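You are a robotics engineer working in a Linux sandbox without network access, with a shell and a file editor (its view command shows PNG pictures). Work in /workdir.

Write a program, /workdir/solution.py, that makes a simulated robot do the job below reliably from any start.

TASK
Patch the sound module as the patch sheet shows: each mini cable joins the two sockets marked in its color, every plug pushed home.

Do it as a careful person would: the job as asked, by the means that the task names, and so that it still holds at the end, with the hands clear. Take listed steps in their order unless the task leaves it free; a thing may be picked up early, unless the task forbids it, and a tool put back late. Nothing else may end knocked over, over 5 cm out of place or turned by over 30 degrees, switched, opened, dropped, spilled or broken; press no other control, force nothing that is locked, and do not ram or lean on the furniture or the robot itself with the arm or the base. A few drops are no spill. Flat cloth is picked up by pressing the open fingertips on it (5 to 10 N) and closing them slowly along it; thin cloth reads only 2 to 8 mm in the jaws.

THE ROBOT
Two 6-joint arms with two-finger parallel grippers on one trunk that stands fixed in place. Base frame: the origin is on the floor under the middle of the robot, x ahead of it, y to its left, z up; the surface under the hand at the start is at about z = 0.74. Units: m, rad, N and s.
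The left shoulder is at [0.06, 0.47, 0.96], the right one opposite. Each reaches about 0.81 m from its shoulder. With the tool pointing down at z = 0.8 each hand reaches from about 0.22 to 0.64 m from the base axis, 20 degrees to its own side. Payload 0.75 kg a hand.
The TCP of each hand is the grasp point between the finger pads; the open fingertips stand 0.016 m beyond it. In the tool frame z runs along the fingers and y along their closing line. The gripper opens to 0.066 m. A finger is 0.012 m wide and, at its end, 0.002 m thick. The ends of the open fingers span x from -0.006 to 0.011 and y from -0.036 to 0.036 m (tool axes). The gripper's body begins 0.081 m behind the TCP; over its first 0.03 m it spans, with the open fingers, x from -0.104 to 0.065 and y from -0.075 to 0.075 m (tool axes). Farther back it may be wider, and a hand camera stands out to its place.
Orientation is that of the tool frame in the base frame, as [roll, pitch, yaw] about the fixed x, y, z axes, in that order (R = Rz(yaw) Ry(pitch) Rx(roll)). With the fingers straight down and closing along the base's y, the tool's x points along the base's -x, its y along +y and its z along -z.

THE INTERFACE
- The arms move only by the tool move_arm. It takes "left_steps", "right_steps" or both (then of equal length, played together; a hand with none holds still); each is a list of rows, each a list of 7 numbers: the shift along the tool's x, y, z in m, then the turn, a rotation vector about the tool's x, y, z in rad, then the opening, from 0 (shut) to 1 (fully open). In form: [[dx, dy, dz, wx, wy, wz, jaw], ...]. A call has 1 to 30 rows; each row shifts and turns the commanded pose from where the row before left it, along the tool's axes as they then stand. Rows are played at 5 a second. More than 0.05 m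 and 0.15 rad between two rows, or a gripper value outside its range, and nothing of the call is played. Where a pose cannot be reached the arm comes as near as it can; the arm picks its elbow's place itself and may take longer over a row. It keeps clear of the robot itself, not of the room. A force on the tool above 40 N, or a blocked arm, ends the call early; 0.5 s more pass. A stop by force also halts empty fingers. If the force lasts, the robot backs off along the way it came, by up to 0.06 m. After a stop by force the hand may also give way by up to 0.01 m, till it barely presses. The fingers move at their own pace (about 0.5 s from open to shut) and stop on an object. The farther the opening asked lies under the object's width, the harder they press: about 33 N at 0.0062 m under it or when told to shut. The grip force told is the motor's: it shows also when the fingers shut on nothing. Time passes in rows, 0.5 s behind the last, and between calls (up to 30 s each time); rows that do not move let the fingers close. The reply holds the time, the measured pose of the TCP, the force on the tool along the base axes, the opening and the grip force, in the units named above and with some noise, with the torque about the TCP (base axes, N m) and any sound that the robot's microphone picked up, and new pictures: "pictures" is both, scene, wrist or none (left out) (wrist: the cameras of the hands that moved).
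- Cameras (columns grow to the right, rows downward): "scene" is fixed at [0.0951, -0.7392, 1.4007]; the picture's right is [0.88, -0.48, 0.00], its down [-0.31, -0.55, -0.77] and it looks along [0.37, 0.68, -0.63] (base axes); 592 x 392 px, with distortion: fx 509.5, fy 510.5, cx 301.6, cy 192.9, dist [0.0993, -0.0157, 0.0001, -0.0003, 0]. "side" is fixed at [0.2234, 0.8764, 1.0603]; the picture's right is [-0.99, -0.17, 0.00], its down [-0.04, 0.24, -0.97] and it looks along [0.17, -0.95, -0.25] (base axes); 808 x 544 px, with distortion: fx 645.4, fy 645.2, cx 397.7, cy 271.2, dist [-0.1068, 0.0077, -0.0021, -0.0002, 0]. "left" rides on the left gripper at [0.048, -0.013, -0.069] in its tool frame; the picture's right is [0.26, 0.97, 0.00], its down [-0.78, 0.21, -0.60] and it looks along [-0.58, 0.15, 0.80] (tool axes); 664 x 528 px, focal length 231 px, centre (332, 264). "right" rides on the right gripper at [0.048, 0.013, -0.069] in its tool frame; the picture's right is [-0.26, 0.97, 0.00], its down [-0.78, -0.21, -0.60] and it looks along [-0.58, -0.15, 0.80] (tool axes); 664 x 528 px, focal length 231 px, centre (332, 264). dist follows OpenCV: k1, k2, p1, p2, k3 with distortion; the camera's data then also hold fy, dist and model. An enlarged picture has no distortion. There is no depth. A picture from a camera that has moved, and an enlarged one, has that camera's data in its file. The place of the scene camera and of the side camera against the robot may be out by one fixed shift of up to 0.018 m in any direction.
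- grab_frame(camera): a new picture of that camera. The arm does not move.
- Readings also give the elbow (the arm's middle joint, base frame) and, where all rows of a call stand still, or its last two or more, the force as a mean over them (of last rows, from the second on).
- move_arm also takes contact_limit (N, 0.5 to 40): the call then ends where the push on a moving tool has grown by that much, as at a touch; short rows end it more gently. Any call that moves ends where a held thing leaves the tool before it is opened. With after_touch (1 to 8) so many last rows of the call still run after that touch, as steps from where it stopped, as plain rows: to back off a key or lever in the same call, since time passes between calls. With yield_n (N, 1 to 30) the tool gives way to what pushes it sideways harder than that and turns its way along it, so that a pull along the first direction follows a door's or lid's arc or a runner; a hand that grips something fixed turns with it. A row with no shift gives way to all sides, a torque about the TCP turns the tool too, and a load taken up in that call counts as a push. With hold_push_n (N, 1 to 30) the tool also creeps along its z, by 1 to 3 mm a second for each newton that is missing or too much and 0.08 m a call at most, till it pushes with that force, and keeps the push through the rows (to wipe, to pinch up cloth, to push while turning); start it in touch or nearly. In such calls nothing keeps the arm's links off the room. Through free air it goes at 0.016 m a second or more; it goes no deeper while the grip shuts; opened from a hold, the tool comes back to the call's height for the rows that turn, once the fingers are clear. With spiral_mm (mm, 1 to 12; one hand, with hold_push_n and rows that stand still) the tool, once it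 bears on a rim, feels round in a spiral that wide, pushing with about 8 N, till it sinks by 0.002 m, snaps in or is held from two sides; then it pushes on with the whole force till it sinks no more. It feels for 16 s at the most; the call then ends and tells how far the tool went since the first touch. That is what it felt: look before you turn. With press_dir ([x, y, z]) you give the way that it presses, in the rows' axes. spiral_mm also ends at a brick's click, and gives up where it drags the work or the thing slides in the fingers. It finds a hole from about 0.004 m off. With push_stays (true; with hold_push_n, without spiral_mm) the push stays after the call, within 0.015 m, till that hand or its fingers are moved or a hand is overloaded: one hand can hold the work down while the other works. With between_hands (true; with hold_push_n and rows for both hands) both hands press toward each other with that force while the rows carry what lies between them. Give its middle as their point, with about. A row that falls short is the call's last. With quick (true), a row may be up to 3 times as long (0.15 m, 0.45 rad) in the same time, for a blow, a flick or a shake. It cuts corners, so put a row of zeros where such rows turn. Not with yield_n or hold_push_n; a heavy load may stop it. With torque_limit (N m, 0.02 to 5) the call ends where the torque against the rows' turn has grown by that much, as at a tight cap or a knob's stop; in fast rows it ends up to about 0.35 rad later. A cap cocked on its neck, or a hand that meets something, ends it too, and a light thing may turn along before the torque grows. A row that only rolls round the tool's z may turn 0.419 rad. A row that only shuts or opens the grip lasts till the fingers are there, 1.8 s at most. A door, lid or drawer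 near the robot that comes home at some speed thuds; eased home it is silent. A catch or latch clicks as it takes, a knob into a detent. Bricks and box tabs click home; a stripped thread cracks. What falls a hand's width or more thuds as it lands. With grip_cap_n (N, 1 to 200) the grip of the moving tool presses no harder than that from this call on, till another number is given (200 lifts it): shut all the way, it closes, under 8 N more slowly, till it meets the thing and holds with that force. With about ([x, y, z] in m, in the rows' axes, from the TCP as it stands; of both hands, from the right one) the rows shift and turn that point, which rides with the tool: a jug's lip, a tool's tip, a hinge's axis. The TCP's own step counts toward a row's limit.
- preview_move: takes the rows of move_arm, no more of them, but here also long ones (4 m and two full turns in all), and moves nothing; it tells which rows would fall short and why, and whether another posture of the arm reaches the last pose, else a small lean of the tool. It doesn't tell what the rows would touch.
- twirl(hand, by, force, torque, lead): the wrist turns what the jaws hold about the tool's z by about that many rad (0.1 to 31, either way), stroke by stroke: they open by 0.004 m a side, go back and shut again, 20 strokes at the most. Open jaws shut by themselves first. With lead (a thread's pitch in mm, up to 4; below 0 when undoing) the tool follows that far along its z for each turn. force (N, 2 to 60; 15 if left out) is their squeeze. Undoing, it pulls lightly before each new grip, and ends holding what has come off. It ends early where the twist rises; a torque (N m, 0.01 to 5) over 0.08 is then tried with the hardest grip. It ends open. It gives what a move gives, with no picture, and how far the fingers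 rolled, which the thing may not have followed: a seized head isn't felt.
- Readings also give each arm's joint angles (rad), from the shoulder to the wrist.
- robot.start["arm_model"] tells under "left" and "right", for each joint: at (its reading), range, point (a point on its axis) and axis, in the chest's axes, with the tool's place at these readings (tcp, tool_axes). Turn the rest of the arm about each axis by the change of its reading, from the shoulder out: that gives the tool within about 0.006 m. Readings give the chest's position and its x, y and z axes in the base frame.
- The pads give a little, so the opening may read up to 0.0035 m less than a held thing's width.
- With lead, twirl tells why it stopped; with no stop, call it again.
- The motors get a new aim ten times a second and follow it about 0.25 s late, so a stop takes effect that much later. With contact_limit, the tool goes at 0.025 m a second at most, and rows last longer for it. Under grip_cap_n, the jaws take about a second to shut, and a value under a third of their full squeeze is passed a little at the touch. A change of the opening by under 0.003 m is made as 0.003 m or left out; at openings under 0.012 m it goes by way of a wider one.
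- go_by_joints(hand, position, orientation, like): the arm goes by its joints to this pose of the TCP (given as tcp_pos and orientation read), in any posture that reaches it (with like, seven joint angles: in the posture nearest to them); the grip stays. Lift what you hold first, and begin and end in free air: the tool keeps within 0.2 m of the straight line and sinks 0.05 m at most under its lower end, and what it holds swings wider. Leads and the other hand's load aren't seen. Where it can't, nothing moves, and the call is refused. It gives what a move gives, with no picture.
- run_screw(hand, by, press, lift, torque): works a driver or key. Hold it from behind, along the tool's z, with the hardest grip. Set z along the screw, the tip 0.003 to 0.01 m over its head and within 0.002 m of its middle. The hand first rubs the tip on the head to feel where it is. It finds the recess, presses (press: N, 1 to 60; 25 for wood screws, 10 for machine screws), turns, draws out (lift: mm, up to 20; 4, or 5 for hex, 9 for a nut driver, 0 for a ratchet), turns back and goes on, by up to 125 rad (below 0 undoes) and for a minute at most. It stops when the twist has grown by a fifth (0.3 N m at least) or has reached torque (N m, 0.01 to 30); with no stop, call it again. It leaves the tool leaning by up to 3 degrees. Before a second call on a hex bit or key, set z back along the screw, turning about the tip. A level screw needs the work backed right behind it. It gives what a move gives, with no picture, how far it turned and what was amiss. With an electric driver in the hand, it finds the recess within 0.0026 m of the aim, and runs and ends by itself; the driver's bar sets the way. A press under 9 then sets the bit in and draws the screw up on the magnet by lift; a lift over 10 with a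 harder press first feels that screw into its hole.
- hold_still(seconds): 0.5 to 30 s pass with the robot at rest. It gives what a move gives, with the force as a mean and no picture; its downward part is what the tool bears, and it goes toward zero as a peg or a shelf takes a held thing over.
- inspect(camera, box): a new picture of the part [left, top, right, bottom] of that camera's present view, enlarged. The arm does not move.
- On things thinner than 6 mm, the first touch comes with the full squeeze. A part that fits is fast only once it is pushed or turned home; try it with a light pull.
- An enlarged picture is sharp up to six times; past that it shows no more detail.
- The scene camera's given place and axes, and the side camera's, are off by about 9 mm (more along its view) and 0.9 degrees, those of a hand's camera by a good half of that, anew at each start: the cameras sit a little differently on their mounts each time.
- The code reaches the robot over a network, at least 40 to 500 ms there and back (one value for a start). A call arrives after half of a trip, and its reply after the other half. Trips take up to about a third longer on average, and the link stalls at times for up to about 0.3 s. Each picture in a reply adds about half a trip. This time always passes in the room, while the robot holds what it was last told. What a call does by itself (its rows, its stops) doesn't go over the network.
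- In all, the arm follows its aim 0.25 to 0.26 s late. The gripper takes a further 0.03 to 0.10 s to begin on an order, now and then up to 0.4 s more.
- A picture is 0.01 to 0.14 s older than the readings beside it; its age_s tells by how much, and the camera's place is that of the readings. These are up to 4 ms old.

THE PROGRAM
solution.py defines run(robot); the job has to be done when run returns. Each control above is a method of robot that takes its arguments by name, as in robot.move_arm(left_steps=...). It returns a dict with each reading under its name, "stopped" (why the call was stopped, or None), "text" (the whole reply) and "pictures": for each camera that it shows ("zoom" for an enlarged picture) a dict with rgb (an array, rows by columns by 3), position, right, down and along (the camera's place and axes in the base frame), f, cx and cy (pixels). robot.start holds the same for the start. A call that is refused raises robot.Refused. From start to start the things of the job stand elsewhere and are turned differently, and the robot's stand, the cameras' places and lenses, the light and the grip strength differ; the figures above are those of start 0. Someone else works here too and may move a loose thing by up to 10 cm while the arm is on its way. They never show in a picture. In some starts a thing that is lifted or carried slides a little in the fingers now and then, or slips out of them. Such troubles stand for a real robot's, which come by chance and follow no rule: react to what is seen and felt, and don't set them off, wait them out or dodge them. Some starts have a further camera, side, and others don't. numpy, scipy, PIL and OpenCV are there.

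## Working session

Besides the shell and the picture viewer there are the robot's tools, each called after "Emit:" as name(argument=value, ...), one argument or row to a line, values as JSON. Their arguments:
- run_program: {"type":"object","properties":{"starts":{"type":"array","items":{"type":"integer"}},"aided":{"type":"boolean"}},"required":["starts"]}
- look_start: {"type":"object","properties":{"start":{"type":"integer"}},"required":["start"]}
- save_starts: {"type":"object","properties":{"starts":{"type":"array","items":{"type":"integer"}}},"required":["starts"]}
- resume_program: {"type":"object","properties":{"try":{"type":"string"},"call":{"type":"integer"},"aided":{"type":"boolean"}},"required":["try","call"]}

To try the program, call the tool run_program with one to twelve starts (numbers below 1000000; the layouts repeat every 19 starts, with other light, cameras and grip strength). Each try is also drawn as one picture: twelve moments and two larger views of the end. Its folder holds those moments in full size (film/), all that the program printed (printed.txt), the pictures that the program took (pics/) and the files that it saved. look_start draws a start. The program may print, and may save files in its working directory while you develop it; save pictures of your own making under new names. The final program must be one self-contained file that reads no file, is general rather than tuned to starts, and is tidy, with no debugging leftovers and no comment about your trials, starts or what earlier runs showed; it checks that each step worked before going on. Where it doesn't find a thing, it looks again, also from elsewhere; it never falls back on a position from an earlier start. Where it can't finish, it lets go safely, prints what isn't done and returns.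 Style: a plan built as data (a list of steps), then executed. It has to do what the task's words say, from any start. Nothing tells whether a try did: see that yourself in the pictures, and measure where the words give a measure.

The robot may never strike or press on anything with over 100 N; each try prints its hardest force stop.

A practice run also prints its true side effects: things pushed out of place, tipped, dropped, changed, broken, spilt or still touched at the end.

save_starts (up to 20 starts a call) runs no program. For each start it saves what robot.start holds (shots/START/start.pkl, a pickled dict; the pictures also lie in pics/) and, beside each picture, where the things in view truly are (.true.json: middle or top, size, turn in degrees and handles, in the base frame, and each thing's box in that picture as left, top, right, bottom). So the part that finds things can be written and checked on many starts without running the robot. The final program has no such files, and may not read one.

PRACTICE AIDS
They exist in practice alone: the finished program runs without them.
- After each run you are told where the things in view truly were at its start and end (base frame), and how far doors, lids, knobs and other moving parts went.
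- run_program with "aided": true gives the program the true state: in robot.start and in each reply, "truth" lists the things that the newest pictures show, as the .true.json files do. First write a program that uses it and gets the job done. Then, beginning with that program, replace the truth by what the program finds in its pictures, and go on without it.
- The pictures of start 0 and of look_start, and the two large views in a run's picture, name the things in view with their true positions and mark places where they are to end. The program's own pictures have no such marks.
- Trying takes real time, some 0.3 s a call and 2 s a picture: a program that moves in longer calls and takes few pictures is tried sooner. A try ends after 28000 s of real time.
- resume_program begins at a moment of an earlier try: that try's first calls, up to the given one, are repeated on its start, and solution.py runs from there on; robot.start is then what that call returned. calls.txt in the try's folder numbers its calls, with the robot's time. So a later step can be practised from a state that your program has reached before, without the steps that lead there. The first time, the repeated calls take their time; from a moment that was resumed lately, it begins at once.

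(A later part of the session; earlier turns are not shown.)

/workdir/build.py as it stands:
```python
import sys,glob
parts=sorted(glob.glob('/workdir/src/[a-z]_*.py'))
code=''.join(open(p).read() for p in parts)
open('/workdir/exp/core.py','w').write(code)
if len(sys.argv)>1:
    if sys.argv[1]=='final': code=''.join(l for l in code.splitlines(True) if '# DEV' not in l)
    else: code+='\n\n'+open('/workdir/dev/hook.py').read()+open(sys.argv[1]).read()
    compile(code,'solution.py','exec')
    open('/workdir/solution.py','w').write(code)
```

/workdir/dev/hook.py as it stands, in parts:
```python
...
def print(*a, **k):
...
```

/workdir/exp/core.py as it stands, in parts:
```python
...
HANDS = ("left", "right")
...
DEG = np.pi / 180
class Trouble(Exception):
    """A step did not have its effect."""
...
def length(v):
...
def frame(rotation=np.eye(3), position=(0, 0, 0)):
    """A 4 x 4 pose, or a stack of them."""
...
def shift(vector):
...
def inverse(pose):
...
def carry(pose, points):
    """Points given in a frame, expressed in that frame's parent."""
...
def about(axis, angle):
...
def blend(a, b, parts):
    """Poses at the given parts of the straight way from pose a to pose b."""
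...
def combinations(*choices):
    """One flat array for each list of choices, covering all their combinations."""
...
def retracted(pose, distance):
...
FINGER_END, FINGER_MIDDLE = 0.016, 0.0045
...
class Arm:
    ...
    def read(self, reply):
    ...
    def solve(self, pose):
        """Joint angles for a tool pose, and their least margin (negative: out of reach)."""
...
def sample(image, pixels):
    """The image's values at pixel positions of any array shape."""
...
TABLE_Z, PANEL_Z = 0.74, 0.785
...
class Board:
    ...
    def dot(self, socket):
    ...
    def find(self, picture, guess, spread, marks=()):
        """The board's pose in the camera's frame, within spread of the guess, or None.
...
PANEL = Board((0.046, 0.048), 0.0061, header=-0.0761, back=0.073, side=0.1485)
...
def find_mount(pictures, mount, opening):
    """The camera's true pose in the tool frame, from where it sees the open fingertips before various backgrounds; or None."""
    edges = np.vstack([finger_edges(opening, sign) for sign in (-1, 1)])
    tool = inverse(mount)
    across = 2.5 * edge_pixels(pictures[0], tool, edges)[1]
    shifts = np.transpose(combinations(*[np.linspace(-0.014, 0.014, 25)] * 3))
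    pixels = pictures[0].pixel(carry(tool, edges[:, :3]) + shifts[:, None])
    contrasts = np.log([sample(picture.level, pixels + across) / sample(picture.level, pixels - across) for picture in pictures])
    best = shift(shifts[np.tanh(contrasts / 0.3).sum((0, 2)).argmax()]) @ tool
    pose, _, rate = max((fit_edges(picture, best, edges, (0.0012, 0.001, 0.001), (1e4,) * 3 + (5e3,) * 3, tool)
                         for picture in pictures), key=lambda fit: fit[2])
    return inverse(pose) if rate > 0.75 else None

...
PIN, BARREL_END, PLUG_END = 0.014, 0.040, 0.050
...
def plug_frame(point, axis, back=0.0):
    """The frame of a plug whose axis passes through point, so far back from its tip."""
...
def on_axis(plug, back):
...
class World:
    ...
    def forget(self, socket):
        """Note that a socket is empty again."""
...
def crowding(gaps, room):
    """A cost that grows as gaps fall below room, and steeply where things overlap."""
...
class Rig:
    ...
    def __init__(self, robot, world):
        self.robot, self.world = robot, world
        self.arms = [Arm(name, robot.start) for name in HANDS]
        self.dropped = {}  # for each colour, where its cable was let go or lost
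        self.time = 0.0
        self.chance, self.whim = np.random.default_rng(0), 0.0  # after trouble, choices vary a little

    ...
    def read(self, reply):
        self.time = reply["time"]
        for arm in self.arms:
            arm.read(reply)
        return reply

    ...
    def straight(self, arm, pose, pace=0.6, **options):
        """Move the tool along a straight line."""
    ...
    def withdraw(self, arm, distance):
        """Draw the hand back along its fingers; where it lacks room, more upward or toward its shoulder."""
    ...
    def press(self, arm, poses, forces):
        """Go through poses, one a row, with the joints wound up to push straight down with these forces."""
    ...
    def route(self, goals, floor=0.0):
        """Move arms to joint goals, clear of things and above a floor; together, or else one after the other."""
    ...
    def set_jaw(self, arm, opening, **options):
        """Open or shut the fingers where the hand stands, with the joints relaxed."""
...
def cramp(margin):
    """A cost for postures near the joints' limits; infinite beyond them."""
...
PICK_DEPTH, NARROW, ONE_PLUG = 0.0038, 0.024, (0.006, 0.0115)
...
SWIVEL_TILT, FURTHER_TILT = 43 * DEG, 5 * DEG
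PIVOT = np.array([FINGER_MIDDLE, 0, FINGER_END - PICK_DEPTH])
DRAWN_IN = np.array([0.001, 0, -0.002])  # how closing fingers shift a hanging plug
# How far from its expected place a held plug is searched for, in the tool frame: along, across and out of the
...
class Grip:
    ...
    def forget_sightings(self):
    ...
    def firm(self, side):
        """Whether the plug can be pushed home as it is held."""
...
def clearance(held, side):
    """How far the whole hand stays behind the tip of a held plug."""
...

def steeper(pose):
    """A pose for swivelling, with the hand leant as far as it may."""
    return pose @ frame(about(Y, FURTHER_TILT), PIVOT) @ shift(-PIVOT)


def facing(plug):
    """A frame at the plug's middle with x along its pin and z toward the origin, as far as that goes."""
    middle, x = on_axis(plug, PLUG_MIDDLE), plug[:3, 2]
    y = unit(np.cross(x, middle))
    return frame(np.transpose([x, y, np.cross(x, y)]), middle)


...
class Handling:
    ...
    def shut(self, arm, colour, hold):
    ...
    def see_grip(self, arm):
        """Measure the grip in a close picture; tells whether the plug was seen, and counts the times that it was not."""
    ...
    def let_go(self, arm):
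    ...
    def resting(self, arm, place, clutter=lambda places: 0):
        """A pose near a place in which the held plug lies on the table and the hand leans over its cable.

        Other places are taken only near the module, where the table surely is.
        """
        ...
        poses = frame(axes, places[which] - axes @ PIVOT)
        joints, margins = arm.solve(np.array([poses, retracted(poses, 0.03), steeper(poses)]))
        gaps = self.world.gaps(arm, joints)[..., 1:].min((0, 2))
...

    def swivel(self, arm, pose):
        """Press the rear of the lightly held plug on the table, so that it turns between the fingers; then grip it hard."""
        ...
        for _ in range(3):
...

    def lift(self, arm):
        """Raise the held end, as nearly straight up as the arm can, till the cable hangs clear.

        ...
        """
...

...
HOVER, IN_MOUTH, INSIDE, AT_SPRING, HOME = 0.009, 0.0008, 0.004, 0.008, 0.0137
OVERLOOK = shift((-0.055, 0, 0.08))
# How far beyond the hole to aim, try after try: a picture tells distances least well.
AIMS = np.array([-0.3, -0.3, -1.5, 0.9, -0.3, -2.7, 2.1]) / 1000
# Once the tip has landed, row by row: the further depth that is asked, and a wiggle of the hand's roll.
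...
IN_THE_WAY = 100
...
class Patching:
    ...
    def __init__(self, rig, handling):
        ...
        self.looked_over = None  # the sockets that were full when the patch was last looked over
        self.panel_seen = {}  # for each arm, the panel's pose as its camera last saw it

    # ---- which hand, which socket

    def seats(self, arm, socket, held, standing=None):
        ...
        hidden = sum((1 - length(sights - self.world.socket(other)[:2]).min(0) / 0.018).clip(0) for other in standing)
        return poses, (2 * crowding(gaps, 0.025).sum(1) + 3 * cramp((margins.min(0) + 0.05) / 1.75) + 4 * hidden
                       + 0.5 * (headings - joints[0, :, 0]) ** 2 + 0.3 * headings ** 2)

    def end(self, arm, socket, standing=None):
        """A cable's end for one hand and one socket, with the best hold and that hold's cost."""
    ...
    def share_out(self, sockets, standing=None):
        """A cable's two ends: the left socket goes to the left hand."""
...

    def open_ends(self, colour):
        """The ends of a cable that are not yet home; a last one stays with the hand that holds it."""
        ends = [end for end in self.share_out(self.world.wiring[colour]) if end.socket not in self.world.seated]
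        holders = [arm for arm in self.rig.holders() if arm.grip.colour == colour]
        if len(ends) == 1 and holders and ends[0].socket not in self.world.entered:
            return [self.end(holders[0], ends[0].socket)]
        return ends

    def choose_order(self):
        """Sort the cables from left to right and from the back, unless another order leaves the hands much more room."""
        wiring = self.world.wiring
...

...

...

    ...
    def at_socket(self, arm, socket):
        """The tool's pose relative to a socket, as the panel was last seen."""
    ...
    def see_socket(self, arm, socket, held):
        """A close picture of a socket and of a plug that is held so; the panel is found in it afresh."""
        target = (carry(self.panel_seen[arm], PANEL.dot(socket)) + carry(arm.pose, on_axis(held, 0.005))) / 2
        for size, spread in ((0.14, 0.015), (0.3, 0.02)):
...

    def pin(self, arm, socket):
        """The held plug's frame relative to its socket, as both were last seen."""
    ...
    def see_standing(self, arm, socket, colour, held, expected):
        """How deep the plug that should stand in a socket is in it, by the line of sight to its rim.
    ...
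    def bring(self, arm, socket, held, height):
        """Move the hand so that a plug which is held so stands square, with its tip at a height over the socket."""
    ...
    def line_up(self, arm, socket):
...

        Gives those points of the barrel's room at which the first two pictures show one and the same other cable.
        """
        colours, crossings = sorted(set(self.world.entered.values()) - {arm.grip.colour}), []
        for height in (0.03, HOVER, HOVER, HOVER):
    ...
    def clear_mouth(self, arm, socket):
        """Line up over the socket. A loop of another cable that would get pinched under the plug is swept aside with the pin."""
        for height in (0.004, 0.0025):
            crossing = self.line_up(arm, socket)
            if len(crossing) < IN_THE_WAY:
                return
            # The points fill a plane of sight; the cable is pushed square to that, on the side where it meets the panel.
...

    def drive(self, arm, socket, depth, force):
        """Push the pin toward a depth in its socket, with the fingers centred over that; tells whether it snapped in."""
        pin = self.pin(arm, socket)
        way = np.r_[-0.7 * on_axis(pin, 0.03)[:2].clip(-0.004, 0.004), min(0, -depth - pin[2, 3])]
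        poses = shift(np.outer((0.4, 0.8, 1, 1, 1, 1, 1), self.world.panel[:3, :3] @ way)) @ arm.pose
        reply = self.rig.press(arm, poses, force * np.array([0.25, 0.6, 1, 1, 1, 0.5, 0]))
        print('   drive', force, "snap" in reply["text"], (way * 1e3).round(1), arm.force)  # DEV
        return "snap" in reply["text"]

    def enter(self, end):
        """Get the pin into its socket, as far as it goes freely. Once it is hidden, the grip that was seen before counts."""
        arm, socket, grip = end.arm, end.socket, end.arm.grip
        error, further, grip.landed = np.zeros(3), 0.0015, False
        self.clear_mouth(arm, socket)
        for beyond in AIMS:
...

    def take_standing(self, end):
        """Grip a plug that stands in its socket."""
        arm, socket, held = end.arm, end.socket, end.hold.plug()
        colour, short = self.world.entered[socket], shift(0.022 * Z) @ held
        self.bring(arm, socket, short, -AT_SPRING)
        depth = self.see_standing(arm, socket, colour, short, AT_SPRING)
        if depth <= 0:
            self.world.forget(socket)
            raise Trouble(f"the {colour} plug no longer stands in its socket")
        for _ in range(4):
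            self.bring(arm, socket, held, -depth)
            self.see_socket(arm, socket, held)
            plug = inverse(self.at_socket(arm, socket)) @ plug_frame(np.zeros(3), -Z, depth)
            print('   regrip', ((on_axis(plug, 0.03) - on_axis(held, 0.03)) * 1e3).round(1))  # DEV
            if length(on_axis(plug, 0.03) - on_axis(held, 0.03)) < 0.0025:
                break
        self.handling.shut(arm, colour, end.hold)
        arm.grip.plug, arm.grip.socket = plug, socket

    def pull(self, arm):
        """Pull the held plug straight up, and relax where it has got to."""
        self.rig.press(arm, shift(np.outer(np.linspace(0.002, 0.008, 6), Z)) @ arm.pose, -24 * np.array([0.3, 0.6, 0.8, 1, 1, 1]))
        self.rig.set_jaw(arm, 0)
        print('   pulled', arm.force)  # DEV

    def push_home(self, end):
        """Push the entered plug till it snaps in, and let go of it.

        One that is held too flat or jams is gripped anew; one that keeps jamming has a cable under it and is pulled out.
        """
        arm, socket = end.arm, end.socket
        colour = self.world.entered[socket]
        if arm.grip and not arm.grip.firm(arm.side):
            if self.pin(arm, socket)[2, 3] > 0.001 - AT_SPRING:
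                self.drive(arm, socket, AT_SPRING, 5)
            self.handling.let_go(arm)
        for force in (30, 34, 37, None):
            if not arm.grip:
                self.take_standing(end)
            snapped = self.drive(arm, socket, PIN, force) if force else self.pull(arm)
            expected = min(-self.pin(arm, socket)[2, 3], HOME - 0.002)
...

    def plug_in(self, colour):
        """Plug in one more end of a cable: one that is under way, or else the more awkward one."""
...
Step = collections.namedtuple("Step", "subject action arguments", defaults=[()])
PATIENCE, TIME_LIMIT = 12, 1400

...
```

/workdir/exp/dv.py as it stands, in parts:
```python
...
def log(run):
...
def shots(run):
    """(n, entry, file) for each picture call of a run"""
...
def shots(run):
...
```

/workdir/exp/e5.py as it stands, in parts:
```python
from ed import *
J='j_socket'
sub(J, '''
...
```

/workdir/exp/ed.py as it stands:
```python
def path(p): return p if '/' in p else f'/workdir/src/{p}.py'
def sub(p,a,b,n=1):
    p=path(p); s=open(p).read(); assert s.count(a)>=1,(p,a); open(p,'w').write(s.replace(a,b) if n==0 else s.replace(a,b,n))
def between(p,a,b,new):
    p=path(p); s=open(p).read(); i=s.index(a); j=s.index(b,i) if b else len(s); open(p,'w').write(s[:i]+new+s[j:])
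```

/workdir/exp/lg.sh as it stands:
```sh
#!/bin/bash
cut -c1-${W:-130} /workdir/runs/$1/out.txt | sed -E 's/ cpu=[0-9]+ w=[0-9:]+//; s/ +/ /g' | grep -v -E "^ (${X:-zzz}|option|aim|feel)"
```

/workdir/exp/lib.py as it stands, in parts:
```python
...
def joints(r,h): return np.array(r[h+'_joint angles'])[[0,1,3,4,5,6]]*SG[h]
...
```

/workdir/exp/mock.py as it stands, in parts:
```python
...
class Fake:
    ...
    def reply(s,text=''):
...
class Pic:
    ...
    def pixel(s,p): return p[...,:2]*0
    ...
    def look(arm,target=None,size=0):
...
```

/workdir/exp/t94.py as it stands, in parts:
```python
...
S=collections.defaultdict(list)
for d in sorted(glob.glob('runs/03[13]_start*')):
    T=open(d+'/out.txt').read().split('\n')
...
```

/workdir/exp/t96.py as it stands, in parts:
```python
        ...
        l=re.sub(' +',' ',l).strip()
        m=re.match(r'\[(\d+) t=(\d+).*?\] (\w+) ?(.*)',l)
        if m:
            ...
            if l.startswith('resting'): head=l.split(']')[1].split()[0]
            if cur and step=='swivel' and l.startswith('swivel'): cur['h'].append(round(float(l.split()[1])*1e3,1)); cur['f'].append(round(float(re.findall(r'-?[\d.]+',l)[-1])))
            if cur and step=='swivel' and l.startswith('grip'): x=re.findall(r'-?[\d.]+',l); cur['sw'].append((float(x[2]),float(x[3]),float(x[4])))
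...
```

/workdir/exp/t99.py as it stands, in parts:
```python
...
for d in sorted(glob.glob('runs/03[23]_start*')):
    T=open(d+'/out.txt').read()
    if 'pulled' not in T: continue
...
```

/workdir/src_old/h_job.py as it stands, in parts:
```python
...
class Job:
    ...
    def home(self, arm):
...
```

```bash
cd /workdir; cat > exp/t100.py <<'E'
from dv import *
import re
np.set_printoptions(precision=2, suppress=True, linewidth=190)
R=[]
for d in sorted(glob.glob('runs/03[13]_start*')):
    if d.endswith('55'): continue
    L=log(d[5:]); T=open(d+'/out.txt').read().split('\n'); cur=None
    for l in T:
        l=re.sub(' +',' ',l).strip()
        m=re.match(r'\[(\d+) t=(\d+).*?\] (\w+) ?(.*)',l)
        if m:
            cur=None
            if m[3]=='enter':
                h,s,_=eval(m[4]); n=int(m[1])+4
                if n not in L: continue
                e=L[n]; a=e['arms'][HANDS.index(h)]; W=e['world']
                if not a['grip']: continue
                col=a['grip']['colour']; sib=[x for x in W['wiring'][col] if x!=s][0]
                so=lambda x: carry(W['panel'],PANEL.dot(x))
                eye=(a['pose']@a['mount'])[:3,3]; tip=(a['pose']@a['grip']['plug'])[:3,3]
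                v=tip-eye; u=so(sib)-so(s)
                off=np.degrees(np.arctan2(v[1],v[0])-np.arctan2(u[1],u[0]))
                cur=dict(run=d[14:],h=h[0],s=s,col=col,off=off,sib=sib in W['seated'],head=np.degrees(np.arctan2(a['pose'][1,2],a['pose'][0,2])),q=a['joints'],ang=[],tries=0,aims=0,ent=sorted(W['entered'])); R.append(cur)
        elif cur:
            if l.startswith('grip'): x=re.findall(r'-?[\d.]+',l); cur['ang'].append(float(x[-2]))
            if l.startswith('try'): cur['tries']+=1
            if l.startswith('aim'): cur['aims']+=1
for c in sorted(R,key=lambda c:(c['s'],c['sib'],c['off'])):
    if c['s'] in((0,4),) or (c['s']==(0,3) and c['sib'] and abs(c['off'])<12): print(c['run'],c['h'],c['s'],'sib',int(c['sib']),'off',round(c['off']),'head',round(c['head']),'q2,5',c['q'][[1,4]],'tries',c['tries'],c['aims'],'ang',np.round(c['ang'][:7]).astype(int))
E
python3 exp/t100.py
```

```text
49 l (0, 3) sib 1 off -3 head -38 q2,5 [0.65 0.51] tries 1 2 ang [55 51 52]
58 l (0, 3) sib 1 off 1 head -32 q2,5 [0.92 0.65] tries 1 7 ang [58 59 53 54 63 53 54]
46 l (0, 3) sib 1 off 2 head -33 q2,5 [0.91 0.58] tries 1 2 ang [51 53 53]
53 l (0, 3) sib 1 off 6 head -32 q2,5 [0.51 0.47] tries 1 7 ang [54 62 53 52 53 53 53]
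36 l (0, 3) sib 1 off 10 head -19 q2,5 [0.51 0.6 ] tries 1 3 ang [51 52 52 53]
50 l (0, 3) sib 1 off 10 head -36 q2,5 [1.02 0.57] tries 1 4 ang [48 47 47 48 48]
53 l (0, 3) sib 1 off 11 head -28 q2,5 [0.53 0.56] tries 1 5 ang [53 59 60 50 46 48]
54 l (0, 3) sib 1 off 11 head -26 q2,5 [0.72 0.46] tries 1 4 ang [49 49 49 50 50]
57 l (0, 3) sib 1 off 11 head -21 q2,5 [0.75 0.57] tries 1 3 ang [49 49 49 49]
49 l (0, 4) sib 0 off 9 head -28 q2,5 [0.82 0.72] tries 1 2 ang [51 50 52]
52 l (0, 4) sib 0 off 10 head -30 q2,5 [1.06 0.66] tries 1 1 ang [48 48]
37 l (0, 4) sib 0 off 12 head -30 q2,5 [0.96 0.57] tries 6 33 ang [58 57 58 52 51 51 59]
41 l (0, 4) sib 0 off 36 head -9 q2,5 [0.9 0.8] tries 7 31 ang [50 49 50 49 50 49 49]
41 l (0, 4) sib 0 off 40 head -4 q2,5 [0.93 0.9 ] tries 7 28 ang [50 50 50 50 50 50 65]
47 l (0, 4) sib 1 off -65 head -102 q2,5 [0.51 0.74] tries 1 1 ang [57 55]
39 l (0, 4) sib 1 off -23 head -46 q2,5 [1.03 0.49] tries 1 2 ang [52 52 52]
46 l (0, 4) sib 1 off -20 head -56 q2,5 [0.98 0.35] tries 1 2 ang [50 51 51]
58 l (0, 4) sib 1 off -13 head -46 q2,5 [1.02 0.48] tries 6 30 ang [51 41 37 38 40 39 40]
56 l (0, 4) sib 1 off 2 head -38 q2,5 [1.02 0.69] tries 2 10 ang [41 27 41 35 36 43 36]
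50 l (0, 4) sib 1 off 4 head -47 q2,5 [1.14 0.46] tries 3 14 ang [55 57 55 56 60 62 58]
54 l (0, 4) sib 1 off 6 head -30 q2,5 [0.83 0.47] tries 1 2 ang [52 51 50]
38 l (0, 4) sib 1 off 15 head -20 q2,5 [0.9 0.7] tries 1 4 ang [63 55 55 60 58 58]
56 l (0, 4) sib 1 off 15 head -24 q2,5 [1.04 0.76] tries 7 30 ang [36 45 37 35 38 36 61]
57 l (0, 4) sib 1 off 20 head -11 q2,5 [0.96 0.85] tries 1 4 ang [52 51 51 51 51]
44 l (0, 4) sib 1 off 24 head -15 q2,5 [0.98 0.81] tries 1 2 ang [58 49 61 50 49]
38 l (0, 4) sib 1 off 26 head -12 q2,5 [0.95 0.85] tries 7 39 ang [50 62 59 64 59 60 58]
51 l (0, 4) sib 1 off 34 head -4 q2,5 [0.84 0.88] tries 1 3 ang [53 52 53 53]
60 l (0, 4) sib 1 off 35 head -9 q2,5 [0.88 0.8 ] tries 4 21 ang [50 49 50 52 51 61 66]
42 l (0, 4) sib 1 off 37 head -4 q2,5 [0.81 0.96] tries 1 7 ang [54 53 58 52 56 52 51]
43 l (0, 4) sib 1 off 38 head 0 q2,5 [0.8  0.81] tries 3 18 ang [49 61 56 54 58 54 56]
36 l (0, 4) sib 1 off 40 head 8 q2,5 [0.76 1.07] tries 1 4 ang [53 49 55 55 52 52 52]
40 l (0, 4) sib 1 off 42 head -2 q2,5 [0.82 0.99] tries 2 8 ang [52 66 51 50 56 50 50]
53 l (0, 4) sib 1 off 44 head 3 q2,5 [0.79 1.06] tries 1 2 ang [52 52 52]
45 l (0, 4) sib 1 off 48 head 9 q2,5 [0.9  1.07] tries 4 19 ang [60 60 61 61 61 67 62]
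```

```bash
cd /workdir; for s in 031_start41 033_start60 031_start45; do echo == $s; awk '/hover \(.left., \(0, 4\)/{f=1} f{print; n++} n>48{exit}' runs/$s/out.txt | sed -E 's/ cpu=[0-9]+ w=[0-9:]+//; s/ +/ /g; s/(held \[[^]]*\])/\1/; s/gain //; s/back //; s/depth //' | grep -v -E "^ grip|crossing" | cut -c1-110; done
```

```text
== 031_start41
[543 t=727] hover ('left', (0, 4), 48)
 hover 2.51 [-1.09 0.92 1.19 1.06 0.75 -1.73]
 panel [ 8.7 -2.4 8.7] 329 0.8
[545 t=730] enter ('left', (0, 4), 48)
 pin [ 2.6 -1.2 27.5] [-0.4 -0.5] 199 0.68 [-2.8 5.2 1.9] 3
 pin [ 1.6 -0.6 9.6] [-0.3 -0.2] 194 0.69 [-0.9 0. 3.8] 4
 try -0.3 [0. 0. 0.]
 aim [-0.6 -1.6] 9.0 [ 0. 14.3 0. -4.5 -7.7 9.7] 0.98
 pin [ 1.6 -0.7 9.5] [-0.7 0.3] 194 0.7 [-3.7 7.1 6.4] 5
 aim [-0.6 -1.5] 8.9 [ 0. 14.2 -0. -4.8 -7.1 9.3] 0.98
 pin [ 1.9 -1.1 9.4] [-0.6 0.3] 186 0.66 [-3.7 7. 6.3] 6
 aim [-0.9 -1. ] 8.4 [ 0. 13.4 0. -8.4 -4.8 9.8] 0.98
 pin [ 2.3 -1.4 9.2] [-0.8 0.6] 189 0.7 [-3.5 6.1 6.6] 7
 aim [-1.4 -0.7] 7.7 [ 0. 12.2 0. -13.2 -3. 11.7] 0.98
 pin [ 2.4 -1.6 9.1] [-0.8 0.9] 191 0.71 [-5.6 6.2 10.7] 8
 aim [-1.5 -0.5] 7.5 [ 0. 11.9 -0. -14.5 -1.8 11.7] 0.98
 pin [ 2.7 -1.6 9. ] [-1.2 0.8] 191 0.69 [-2.6 7.4 7.6] 9
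 aim [-1.7 -0.4] 7.1 [ 0. 11.3 -0. -17.2 -1.3 13.4] 0.98
 pin [ 2.6 -1.7 9. ] [-1.2 1.2] 180 0.67 [ 0.1 5. 10.9] 10
 aim [-1.7 -0.3] 7.1 [ 0. 11.3 0. -16.8 -0.9 12.9] 0.98
 standing 0.37 [ -4. 2.1 -10.4] [-6.4 8.2] rim 11.5 held [ 4.7 -4.5 6.9] [-0.1 1.3 11.6]
 try -0.3 [-1.2 -0.2 0.6]
 aim [-5.3 2.9] 0.2 [ 0. 0.3 -0. -57.7 16.8 27.9] 0.98
 pin [ 2.1 -5.8 6.7] [-1.7 0.1] 188 0.7 [ 2.8 -4.2 0.8] 11
 aim [-2.7 4.2] 2.7 [ 0. 4.3 -0. -31.9 22.7 3.7] 0.98
 pin [ 1.5 -7.8 15.8] [-1.6 -0.7] 188 0.69 [ 0.1 -0.3 0.8] 12
 aim [-1. 4.4] 13.5 [ 0. 21.4 0. -15.1 22.6 -8.2] 0.98
 pin [ 0.6 -6.3 16.7] [-2.3 -1. ] 188 0.67 [-3.1 4.9 0.6] 13
 aim [0. 2.7] 15.9 [ 0. 25.2 0. -2.3 13.5 -9.8] 0.98
 pin [-0.4 -3.9 16. ] [-3.4 -1.1] 192 0.69 [-2.1 2.4 -0.2] 14
 aim [0.9 0.4] 15.4 [ 0. 26.1 -0. 8.5 1.4 -7.1] 0.98
 pin [ 0.4 -4.3 16.7] [-4.6 -1.8] 190 0.67 [-0.9 1.7 0.1] 15
 aim [0.2 0.6] 16.2 [ 0. 26. -0. 1.5 3.1 -3.5] 0.98
 standing 0.79 [-0.5 -1.2 6.5] [-1.6 1.4] rim -6.5 held [ 0.1 -1.8 6.3] [-2.4 4.2 5.8]
 try -1.5 [-1.1 -0.1 0.6]
 aim [-1.9 0.2] 3.7 [ 0. 5.8 0. -18.9 1.9 11.4] 0.98
== 033_start60
[411 t=538] hover ('left', (0, 4), 48)
 hover 1.52 [-1.09 0.88 1.23 1.04 0.75 -1.66]
 panel [ 9.9 -8.4 7.7] 315 0.8
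[414 t=544] enter ('left', (0, 4), 48)
 pin [ 1.8 -3.8 30.3] [ 0.1 -0.6] 194 0.68 [-2.8 5.9 2.1] 2
 pin [-0.3 -0.3 8. ] [0.3 0. ] 189 0.67 [ 0.4 -1.1 1.4] 2
 try -0.3 [0. 0. 0.] 1.5
 aim [ 1.1 -1.6] 8.0 [ 0. 14.8 -0. 11.6 -8.4 -0.4] 1.14
 pin [ 1.2 -3. 8.6] [0.8 0. ] 183 0.68 [0.2 0.7 0.6] 2
 aim [-0.3 1. ] 8.1 [ 0. 13. 0. -4.3 5.3 -1.8] 1.14
 pin [-0.6 -1.1 6.3] [0.2 0.1] 180 0.65 [0.9 0.7 1.7] 2
 aim [ 1.1 -0.4] 6.3 [ 0. 12. 0. 11.2 -2.5 -5.5] 1.14
 pin [ 0.4 -0.3 5.6] [0.6 0.2] 182 0.66 [-0.5 0. 2. ] 2
 aim [ 0.1 -1.1] 5.6 [ 0. 9.3 0. 2.1 -5.4 3.4] 1.14
 pin [ 0.5 -2.3 6.3] [0.6 0.3] 184 0.66 [-0.6 1.6 1.5] 2
 aim [0.1 0.8] 6.3 [ 0. 10.2 -0. 0.2 3.9 -3.7] 1.14
 standing 1.06 [ 1.2 -0.2 -1.2] [-1.3 0.5] rim 0.5 held [ 1.7 -0.2 -1. ] [-3.4 5.3 5.5]
 drive 5 False [-0.9 0.5 -7. ] [-2.7 4.5 7.3]
 standing 1.05 [ 1. -0.3 -1. ] [-2.6 0.9] rim 0.1 held [ 3. -0.5 -1.1] [-2.7 4.5 7.3]
 try -0.3 [0. 0. 0.] 1.5
 aim [-3.5 0.7] -5.1 [ 0. -8.1 0. -35.7 4.2 20.5] 1.14
 pin [ 4.8 -4.6 13.3] [ 2.5 -0.7] 170 0.66 [-1.6 2.4 0.6] 2
 aim [-3.4 1.7] 9.3 [ 0. 14.7 0. -36. 9.3 16. ] 1.14
 pin [ 0. -2.6 9.4] [ 0.7 -0.4] 189 0.7 [-1.9 2.3 0.6] 2
 aim [0.9 0.5] 9.4 [ 0. 16.5 -0. 8.5 2.2 -7.9] 1.14
 pin [ 2. -2.7 10.8] [ 1.4 -0.5] 180 0.68 [ 2.1 -2.8 0.3] 2
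 aim [-0.8 0.3] 9.8 [ 0. 15.6 0. -8.5 1.7 4.2] 1.14
 pin [ 0.2 -1.1 9.3] [ 0.7 -0.4] 181 0.65 [-1.8 4.7 0.8] 2
 aim [ 0.8 -1. ] 9.3 [ 0. 16.3 0. 8.4 -5.2 -0.9] 1.14
 pin [ 0.5 -1.5 9.5] [ 0.8 -0.4] 189 0.68 [-0.9 2.3 0.2] 2
 aim [ 0.5 -0.6] 9.5 [ 0. 16.1 0. 5.6 -3.3 -0.8] 1.14
 pin [ 1.7 -3.6 11.3] [ 1.3 -0.6] 182 0.69 [-0.6 1.1 0.8] 2
 aim [-0.5 1.1] 10.6 [ 0. 16.9 -0. -6.4 5.6 -0.7] 1.14
 standing 0.85 [-0.5 -4.7 -0.2] [-4.4 -1.7] rim -0.2 held [ 1.7 -3.8 -0.2] [-0.4 0.3 4.4]
 try -1.5 [ 0.2 0. -0.1] 1.5
 aim [-2.9 3.7] -3.7 [ 0. -5.9 -0. -34. 19.2 6. ] 1.14
== 031_start45
[685 t=886] hover ('left', (0, 4), 48)
 hover 1.94 [-1.13 0.9 1.35 1.27 1.05 -2.09]
 panel [ 9.5 -20.7 -1.3] 303 0.81
[688 t=892] enter ('left', (0, 4), 48)
 pin [-3.2 -3.1 28.3] [-0.5 0.1] 226 0.73 [-2.7 6.3 1.9] 3
 pin [2.5 0.1 9.4] [-0.3 -0.4] 206 0.67 [ 0.3 -1.4 1. ] 4
 try -0.3 [0. 0. 0.]
 aim [-1.5 -2.6] 6.4 [ 0. 11.2 0. -13.4 -12.7 9.8] 0.88
 pin [ 0.6 -0.7 3.8] [-1.4 -0.7] 230 0.72 [-2.8 3.4 1.5] 5
 aim [-0.3 -0.4] 3.3 [ 0. 5.7 0. -2.7 -1.9 1.7] 0.88
 pin [ 1.8 -1.9 5.3] [-2. -0.9] 214 0.68 [-2.3 4.4 1.4] 6
 aim [-1.3 0.4] 3.5 [ 0. 6.1 0. -12.8 1.2 2.8] 0.88
 pin [ 1.3 -0.2 4.4] [-2.3 -0.8] 214 0.7 [-0.5 1.4 0.7] 7
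 aim [-0.9 -1. ] 2.8 [ 0. 4.9 0. -8.4 -5. 4.8] 0.88
 pin [ 1.8 -2.1 13.6] [-2.1 -1.9] 211 0.67 [-0.9 1.3 1.8] 8
 aim [-0.2 -1.3] 12.9 [ 0. 22.3 0. -1.8 -6.1 3.5] 0.88
 pin [ 0.8 -1.5 12.4] [-3.7 -0.3] 215 0.68 [-2.1 3.3 1.4] 1
 aim [ 0.6 -1.7] 12.4 [ 0. 22.2 0. 5.9 -7.4 1.8] 0.88
 pin [ 2.1 -3.9 12.5] [-2.8 -1.7] 209 0.66 [-2.9 4.4 0.9] 1
 aim [-0.7 0.7] 11.7 [ 0. 20.3 0. -6.6 2.8 0.5] 0.88
 standing 0.84 [ 3.6 -2.4 0.5] [2. 0.5] rim -0.9 held [ 3. -2.5 0. ] [-1.5 2.6 2.7]
 try -0.3 [-0.1 -0. 0. ]
 aim [-3.3 2.4] -4.0 [ 0. -6.9 0. -32.7 8.9 5.2] 0.88
 pin [ 6.7 -6.3 17.4] [-1.5 -2.5] 212 0.65 [-0.9 1.5 1.2] 2
 aim [-4.7 2. ] 11.2 [ 0. 19.1 0. -45.9 6.9 9.8] 0.88
 pin [ 0.9 -3.4 10.8] [-3.4 -2.7] 225 0.7 [-0.9 2.4 0.9] 3
 aim [0.3 0.6] 10.8 [ 0. 19.7 0. 2.6 2.8 -2.2] 0.88
 standing 1.04 [ 1.4 -0. -1.1] [-1.2 -0.2] rim 0.5 held [ 0.4 -0.6 -1.1] [-4.1 3.1 5.1]
 drive 5 False [-1.7 -0.1 -6.9] [-6.8 8. 10.3]
 standing 1.04 [ 1.2 0.1 -1.1] [-1. 0.3] rim 0.6 held [ 0.3 -0.6 -1.1] [-6.8 8. 10.3]
 try -1.5 [-0.1 -0. 0. ]
 aim [-2. 0.4] -3.6 [ 0. -6.3 -0. -18.5 1.1 4.8] 0.88
 pin [ 3.2 -2.6 7.2] [-3.2 -2.1] 223 0.7 [-2.3 5.9 0.7] 4
 aim [-3.7 0.2] 2.4 [ 0. 4.1 0. -34.1 -0.2 10.3] 0.88
 pin [ 4.9 -5.5 16.9] [-2.7 -3.1] 211 0.66 [-1.3 3. 0.6] 5
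 aim [-4.1 1. ] 11.5 [ 0. 19.8 0. -38.6 3.2 9.8] 0.88
```

```bash
cd /workdir
cat > exp/e34.py <<'E'
from ed import *
between('d_board', '    shifts = np.transpose(combinations(*[np.linspace(-0.014', '    pose, _, rate = max(', '''    tries = np.transpose(combinations(*[np.linspace(-1, 1, 29)] * 3))
    shifts = tries * (0.015, 0.015, 0.027)
    pixels = pictures[0].pixel(carry(tool, edges[:, :3]) + shifts[:, None])
    rises = [(sample(picture.level, pixels + across) - sample(picture.level, pixels - across)) / np.median(picture.level)
             for picture in pictures]
    best = shift(shifts[(np.clip(rises, -0.1, 0.5).mean((0, 2)) - 0.04 * length(tries) ** 2).argmax()]) @ tool
''')
sub('g_rig', '''        self.time = 0.0
''', '''        self.time, self.snapped = 0.0, False  # the robot's time, and whether a plug has been heard to snap in
''')
sub('g_rig', '''        self.time = reply["time"]
''', '''        self.time, self.snapped = reply["time"], self.snapped or "snap" in reply["text"]
''')
# ---- swivel
sub('i_hold', '''PIVOT = np.array([FINGER_MIDDLE, 0, FINGER_END - PICK_DEPTH])
''', '''PIVOT, HOUSING = np.array([(FINGER_MIDDLE, 0, FINGER_END - PICK_DEPTH), (-0.104, 0, -0.1)])
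''')
between('i_hold', 'def steeper(pose):', 'def facing(', '''def leant(pose, angle):
    """A pose for swivelling with the hand leant farther, about its fingertips; or less far, about its housing."""
    centre = PIVOT if angle > 0 else HOUSING
    return pose @ frame(about(Y, angle), centre) @ shift(-centre)


''')
sub('i_hold', 'retracted(poses, 0.03), steeper(poses)]', 'retracted(poses, 0.03), leant(poses, FURTHER_TILT)]')
between('i_hold', '    def swivel(self, arm, pose):', '    def lift(self, arm):', '''    def press_rear(self, arm, poses, forces):
        """Press the held plug on the table through these poses; tells whether it has turned far enough."""
        self.rig.press(arm, poses, forces)
        print('   swivel', (carry(arm.pose, PIVOT)[2] - TABLE_Z).round(4), np.degrees(np.arccos(-arm.pose[2, 2])).round(1), arm.force)  # DEV
        arm.grip.forget_sightings()
        return self.see_grip(arm) and clearance(arm.grip.plug, arm.side) > 0.012

    def swivel(self, arm, pose):
        """Press the rear of the lightly held plug on the table, so that it turns between the fingers; then grip it hard."""
        self.rig.route({arm: arm.solve(retracted(pose, 0.03))[0]})
        arm.grip.plug = frame(about(Y, 60 * DEG - arm.grip.angle()), PIVOT) @ shift(-PIVOT) @ arm.grip.plug
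        landing = blend(arm.pose, pose, np.array([0.3, 0.6, 0.8, 1]))
        leaning = blend(pose, leant(pose, FURTHER_TILT), np.array([0, 0.4, 0.7, 1, 1]))
        if not self.press_rear(arm, np.vstack([landing, leaning]), (0, 0, 1, 3, 3, 3, 3, 3, 0)):
            # Fingertips that touch down early leave room to lean farther; otherwise the housing has touched first.
            pose, way = shift(-0.002 * Z) @ arm.pose, 1 if carry(arm.pose, PIVOT)[2] > TABLE_Z + 0.0115 else -1
            for angle in way * np.array([3.5, 6, -3.5]) * DEG:
                if self.press_rear(arm, blend(arm.pose, leant(pose, angle), np.array([0.3, 0.6, 0.8, 1, 1, 1])), (1, 3, 3, 3, 3, 0)):
                    break
        self.rig.straight(arm, shift(0.03 * Z) @ arm.pose, pace=0.5)
        self.rig.set_jaw(arm, 0, grip_cap_n=200)

''')
# ---- sockets
sub('j_socket', '''        self.panel_seen = {}  # for each arm, the panel's pose as its camera last saw it
''', '''        self.panel_seen = {}  # for each arm, the panel's pose as its camera last saw it
        self.pushes = collections.Counter()  # for each arm and socket, how often that arm has set about pushing the plug home
        self.doubtful = set()  # the sockets whose plugs were not seen at the last look
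''')
sub('j_socket', '''        return poses, (2 * crowding(gaps, 0.025).sum(1) + 3 * cramp((margins.min(0) + 0.05) / 1.75) + 4 * hidden
                       + 0.5 * (headings - joints[0, :, 0]) ** 2 + 0.3 * headings ** 2)''',
'''        return poses, (2 * crowding(gaps, 0.025).sum(1) + 3 * cramp((margins.min(0) + 0.05) / 1.75) + 4 * hidden
                       + 25 * (joints[0, :, 1] - PUSHING_SHOULDER).clip(0) + 0.5 * (headings - joints[0, :, 0]) ** 2 + 0.3 * headings ** 2)''')
sub('j_socket', '''OVERLOOK = shift((-0.055, 0, 0.08))
''', '''OVERLOOK = shift((-0.055, 0, 0.08))
PUSHING_SHOULDER = 1.08  # a shoulder that is lowered farther has too little travel left for a push
''')
between('j_socket', '    def open_ends(self, colour):', '    def choose_order(self):', '''    def open_ends(self, colour):
        """The ends of a cable that are not yet home. A last one stays with the hand that holds it, or goes to the handier one."""
        ends = [end for end in self.share_out(self.world.wiring[colour]) if end.socket not in self.world.seated]
        if len(ends) != 1:
            return ends
        holders = [arm for arm in self.rig.holders() if arm.grip.colour == colour]
        return [min((self.end(arm, ends[0].socket) for arm in holders or self.arms),
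                    key=lambda end: end.cost + 3 * self.pushes[end.arm, end.socket])]

''')
between('j_socket', '        target = (carry(self.panel_seen[arm], PANEL.dot(socket)) + carry(', '    def pin(self, arm, socket):', '''        dot, expected = PANEL.dot(socket), carry(self.panel_seen[arm], PANEL.dot(socket))
        for size, spread in ((0.14, 0.015), (0.3, 0.02)):
            picture = self.rig.look(arm, (expected + carry(arm.pose, on_axis(held, 0.005))) / 2, size)
            seen = PANEL.find(picture, inverse(picture.pose) @ self.panel_seen[arm], spread)
            if seen is not None and length(carry(picture.pose @ seen, dot) - expected) < PANEL.pitch.min() / 2:
                self.panel_seen[arm] = picture.pose @ seen
                return picture
            print('   lost', seen is not None and (carry(picture.pose @ seen, dot) - expected).round(3), PANEL.last[1:])  # DEV
        raise Trouble("the panel was lost from sight")

''')
sub('j_socket', "show one and the same other cable.", "show one and the same cable.")
sub('j_socket', "sorted(set(self.world.entered.values()) - {arm.grip.colour}), []", "sorted(set(self.world.entered.values())), []")
sub('j_socket', "A loop of another cable that would", "A loop of cable that would")
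sub('j_socket', '''            if len(crossing) < IN_THE_WAY:
''', '''            if len(crossing) < IN_THE_WAY / (6 if any(self.pushes[hand, socket] for hand in self.arms) else 1):
''')
between('j_socket', '    def drive(self, arm, socket, depth, force):', '    def enter(self, end):', '''    def drive(self, arm, socket, depth, force):
        """Push the pin toward a depth in its socket, with the fingers centred over that."""
        pin = self.pin(arm, socket)
        way = np.r_[-0.7 * on_axis(pin, 0.03)[:2].clip(-0.004, 0.004), min(0, -depth - pin[2, 3])]
        poses = shift(np.outer((0.4, 0.8, 1, 1, 1, 1, 1), self.world.panel[:3, :3] @ way)) @ arm.pose
        self.rig.press(arm, poses, force * np.array([0.25, 0.6, 1, 1, 1, 0.5, 0]))
        print('   drive', force, self.rig.snapped, (way * 1e3).round(1), arm.force)  # DEV

''')
sub('j_socket', '''        error, further, grip.landed = np.zeros(3), 0.0015, False
''', '''        error, further, grip.landed, self.rig.snapped = np.zeros(3), 0.0015, False, False
''')
between('j_socket', '    def take_standing(self, end):', '    def plug_in(self, colour):', '''    def take_standing(self, end):
        """Grip a plug that stands in its socket; tells how deep it is. One that is missed twice running has fallen out."""
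        arm, socket, held = end.arm, end.socket, end.hold.plug()
        colour, short = self.world.entered[socket], shift(0.022 * Z) @ held
        self.bring(arm, socket, short, -AT_SPRING)
        depth = self.see_standing(arm, socket, colour, short, AT_SPRING)
        if depth <= 0:
            if socket in self.doubtful:
                self.world.forget(socket)
            self.doubtful ^= {socket}
            raise Trouble(f"the {colour} plug is not seen in its socket")
        self.doubtful.discard(socket)
        for _ in range(4):
            self.bring(arm, socket, held, -depth)
            self.see_socket(arm, socket, held)
            plug = inverse(self.at_socket(arm, socket)) @ plug_frame(np.zeros(3), -Z, depth)
            print('   regrip', ((on_axis(plug, 0.03) - on_axis(held, 0.03)) * 1e3).round(1))  # DEV
            if length(on_axis(plug, 0.03) - on_axis(held, 0.03)) < 0.0025:
                break
        self.handling.shut(arm, colour, end.hold)
        arm.grip.plug, arm.grip.socket = plug, socket
        return depth

    def held_depth(self, arm, least=INSIDE / 2):
        """How deep the held plug is in its socket; with less than the least, it no longer counts as entered."""
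        grip, socket = arm.grip, arm.grip.socket
        depth = self.see_standing(arm, socket, grip.colour, grip.plug, min(-self.pin(arm, socket)[2, 3], HOME - 0.002))
        if depth < least:
            grip.socket = None
            self.world.forget(socket)
            raise Trouble(f"the {grip.colour} plug is not in its socket")
        return depth

    def leave_standing(self, arm):
        """Let go of an entered plug, once it is deep enough to stand by itself."""
        depth = -self.pin(arm, arm.grip.socket)[2, 3]
        for force, least in ((5, 0), (9, 0.85 * INSIDE)):
            if depth < 1.5 * INSIDE:
                self.drive(arm, arm.grip.socket, AT_SPRING, force)
                depth = self.held_depth(arm, least)
        self.handling.let_go(arm)

    def pull_out(self, arm):
        """Tug the held plug straight up till it is out, and relax after each tug."""
        for force in (24, 24, 27, 27):
            poses = shift(np.outer(np.linspace(0.002, 0.008, 6), Z)) @ arm.pose
            self.rig.press(arm, poses, -force * np.array([0.3, 0.6, 0.8, 1, 1, 1]))
            self.rig.set_jaw(arm, 0)
            print('   pulled', arm.force)  # DEV
            self.held_depth(arm)
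        self.handling.let_go(arm)

    def snaps_in(self, end):
        """Push the entered plug harder and harder, gripping it anew between the pushes; tells whether it is home.

        It is so once it is heard to snap in, or is seen fully down both in the grip and standing free.
        """
        arm, depth = end.arm, 0
        for force in (30, 34, 37, None):
            if not arm.grip and min(depth, self.take_standing(end)) > HOME:
                return True
            if force and not self.rig.snapped:
                self.drive(arm, end.socket, PIN, force)
            if self.rig.snapped or not force:
                return self.rig.snapped
            depth = self.held_depth(arm)
            if depth > 1.5 * INSIDE:
                self.handling.let_go(arm)

    def push_home(self, end):
        """Push the entered plug home and let go of it. One that keeps jamming has a cable under it, and is pulled out."""
        arm, socket = end.arm, end.socket
        colour = self.world.entered[socket]
        self.pushes[arm, socket] += 1
        if arm.grip and not arm.grip.firm(arm.side):
            self.leave_standing(arm)
        if not self.snaps_in(end):
            self.pull_out(arm)
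            raise Trouble(f"the {colour} plug is jammed")
        self.world.seated.add(socket)
        self.rig.snapped = False
        self.see_standing(arm, socket, colour, arm.grip.plug, PIN)  # DEV
        self.handling.let_go(arm)
        self.rig.withdraw(arm, 0.03)
        self.rig.straight(arm, shift(0.07 * Z) @ arm.pose)

''')
sub('k_job', 'PATIENCE, TIME_LIMIT = 12, 1400', 'PATIENCE, TIME_LIMIT = 15, 2000')
E
cd exp; python3 e34.py; cd ..; python3 build.py; cat exp/mall.sh; ls exp/*mock*; wc -l exp/mock.py
```

```text
#!/bin/bash
cd /workdir/exp
python3 mock.py 0 1 2 3 4 5 6 7 8 9 "$@" > /tmp/m1.txt 2>&1 & python3 mock.py 10 11 12 13 14 15 16 17 18 "$@" > /tmp/m2.txt 2>&1; wait
cat /tmp/m1.txt /tmp/m2.txt | cut -c1-${W:-400} | sed -E "s/np.float64//g; s/'//g" | head -${N:-70}
exp/mock.py
158 exp/mock.py
```

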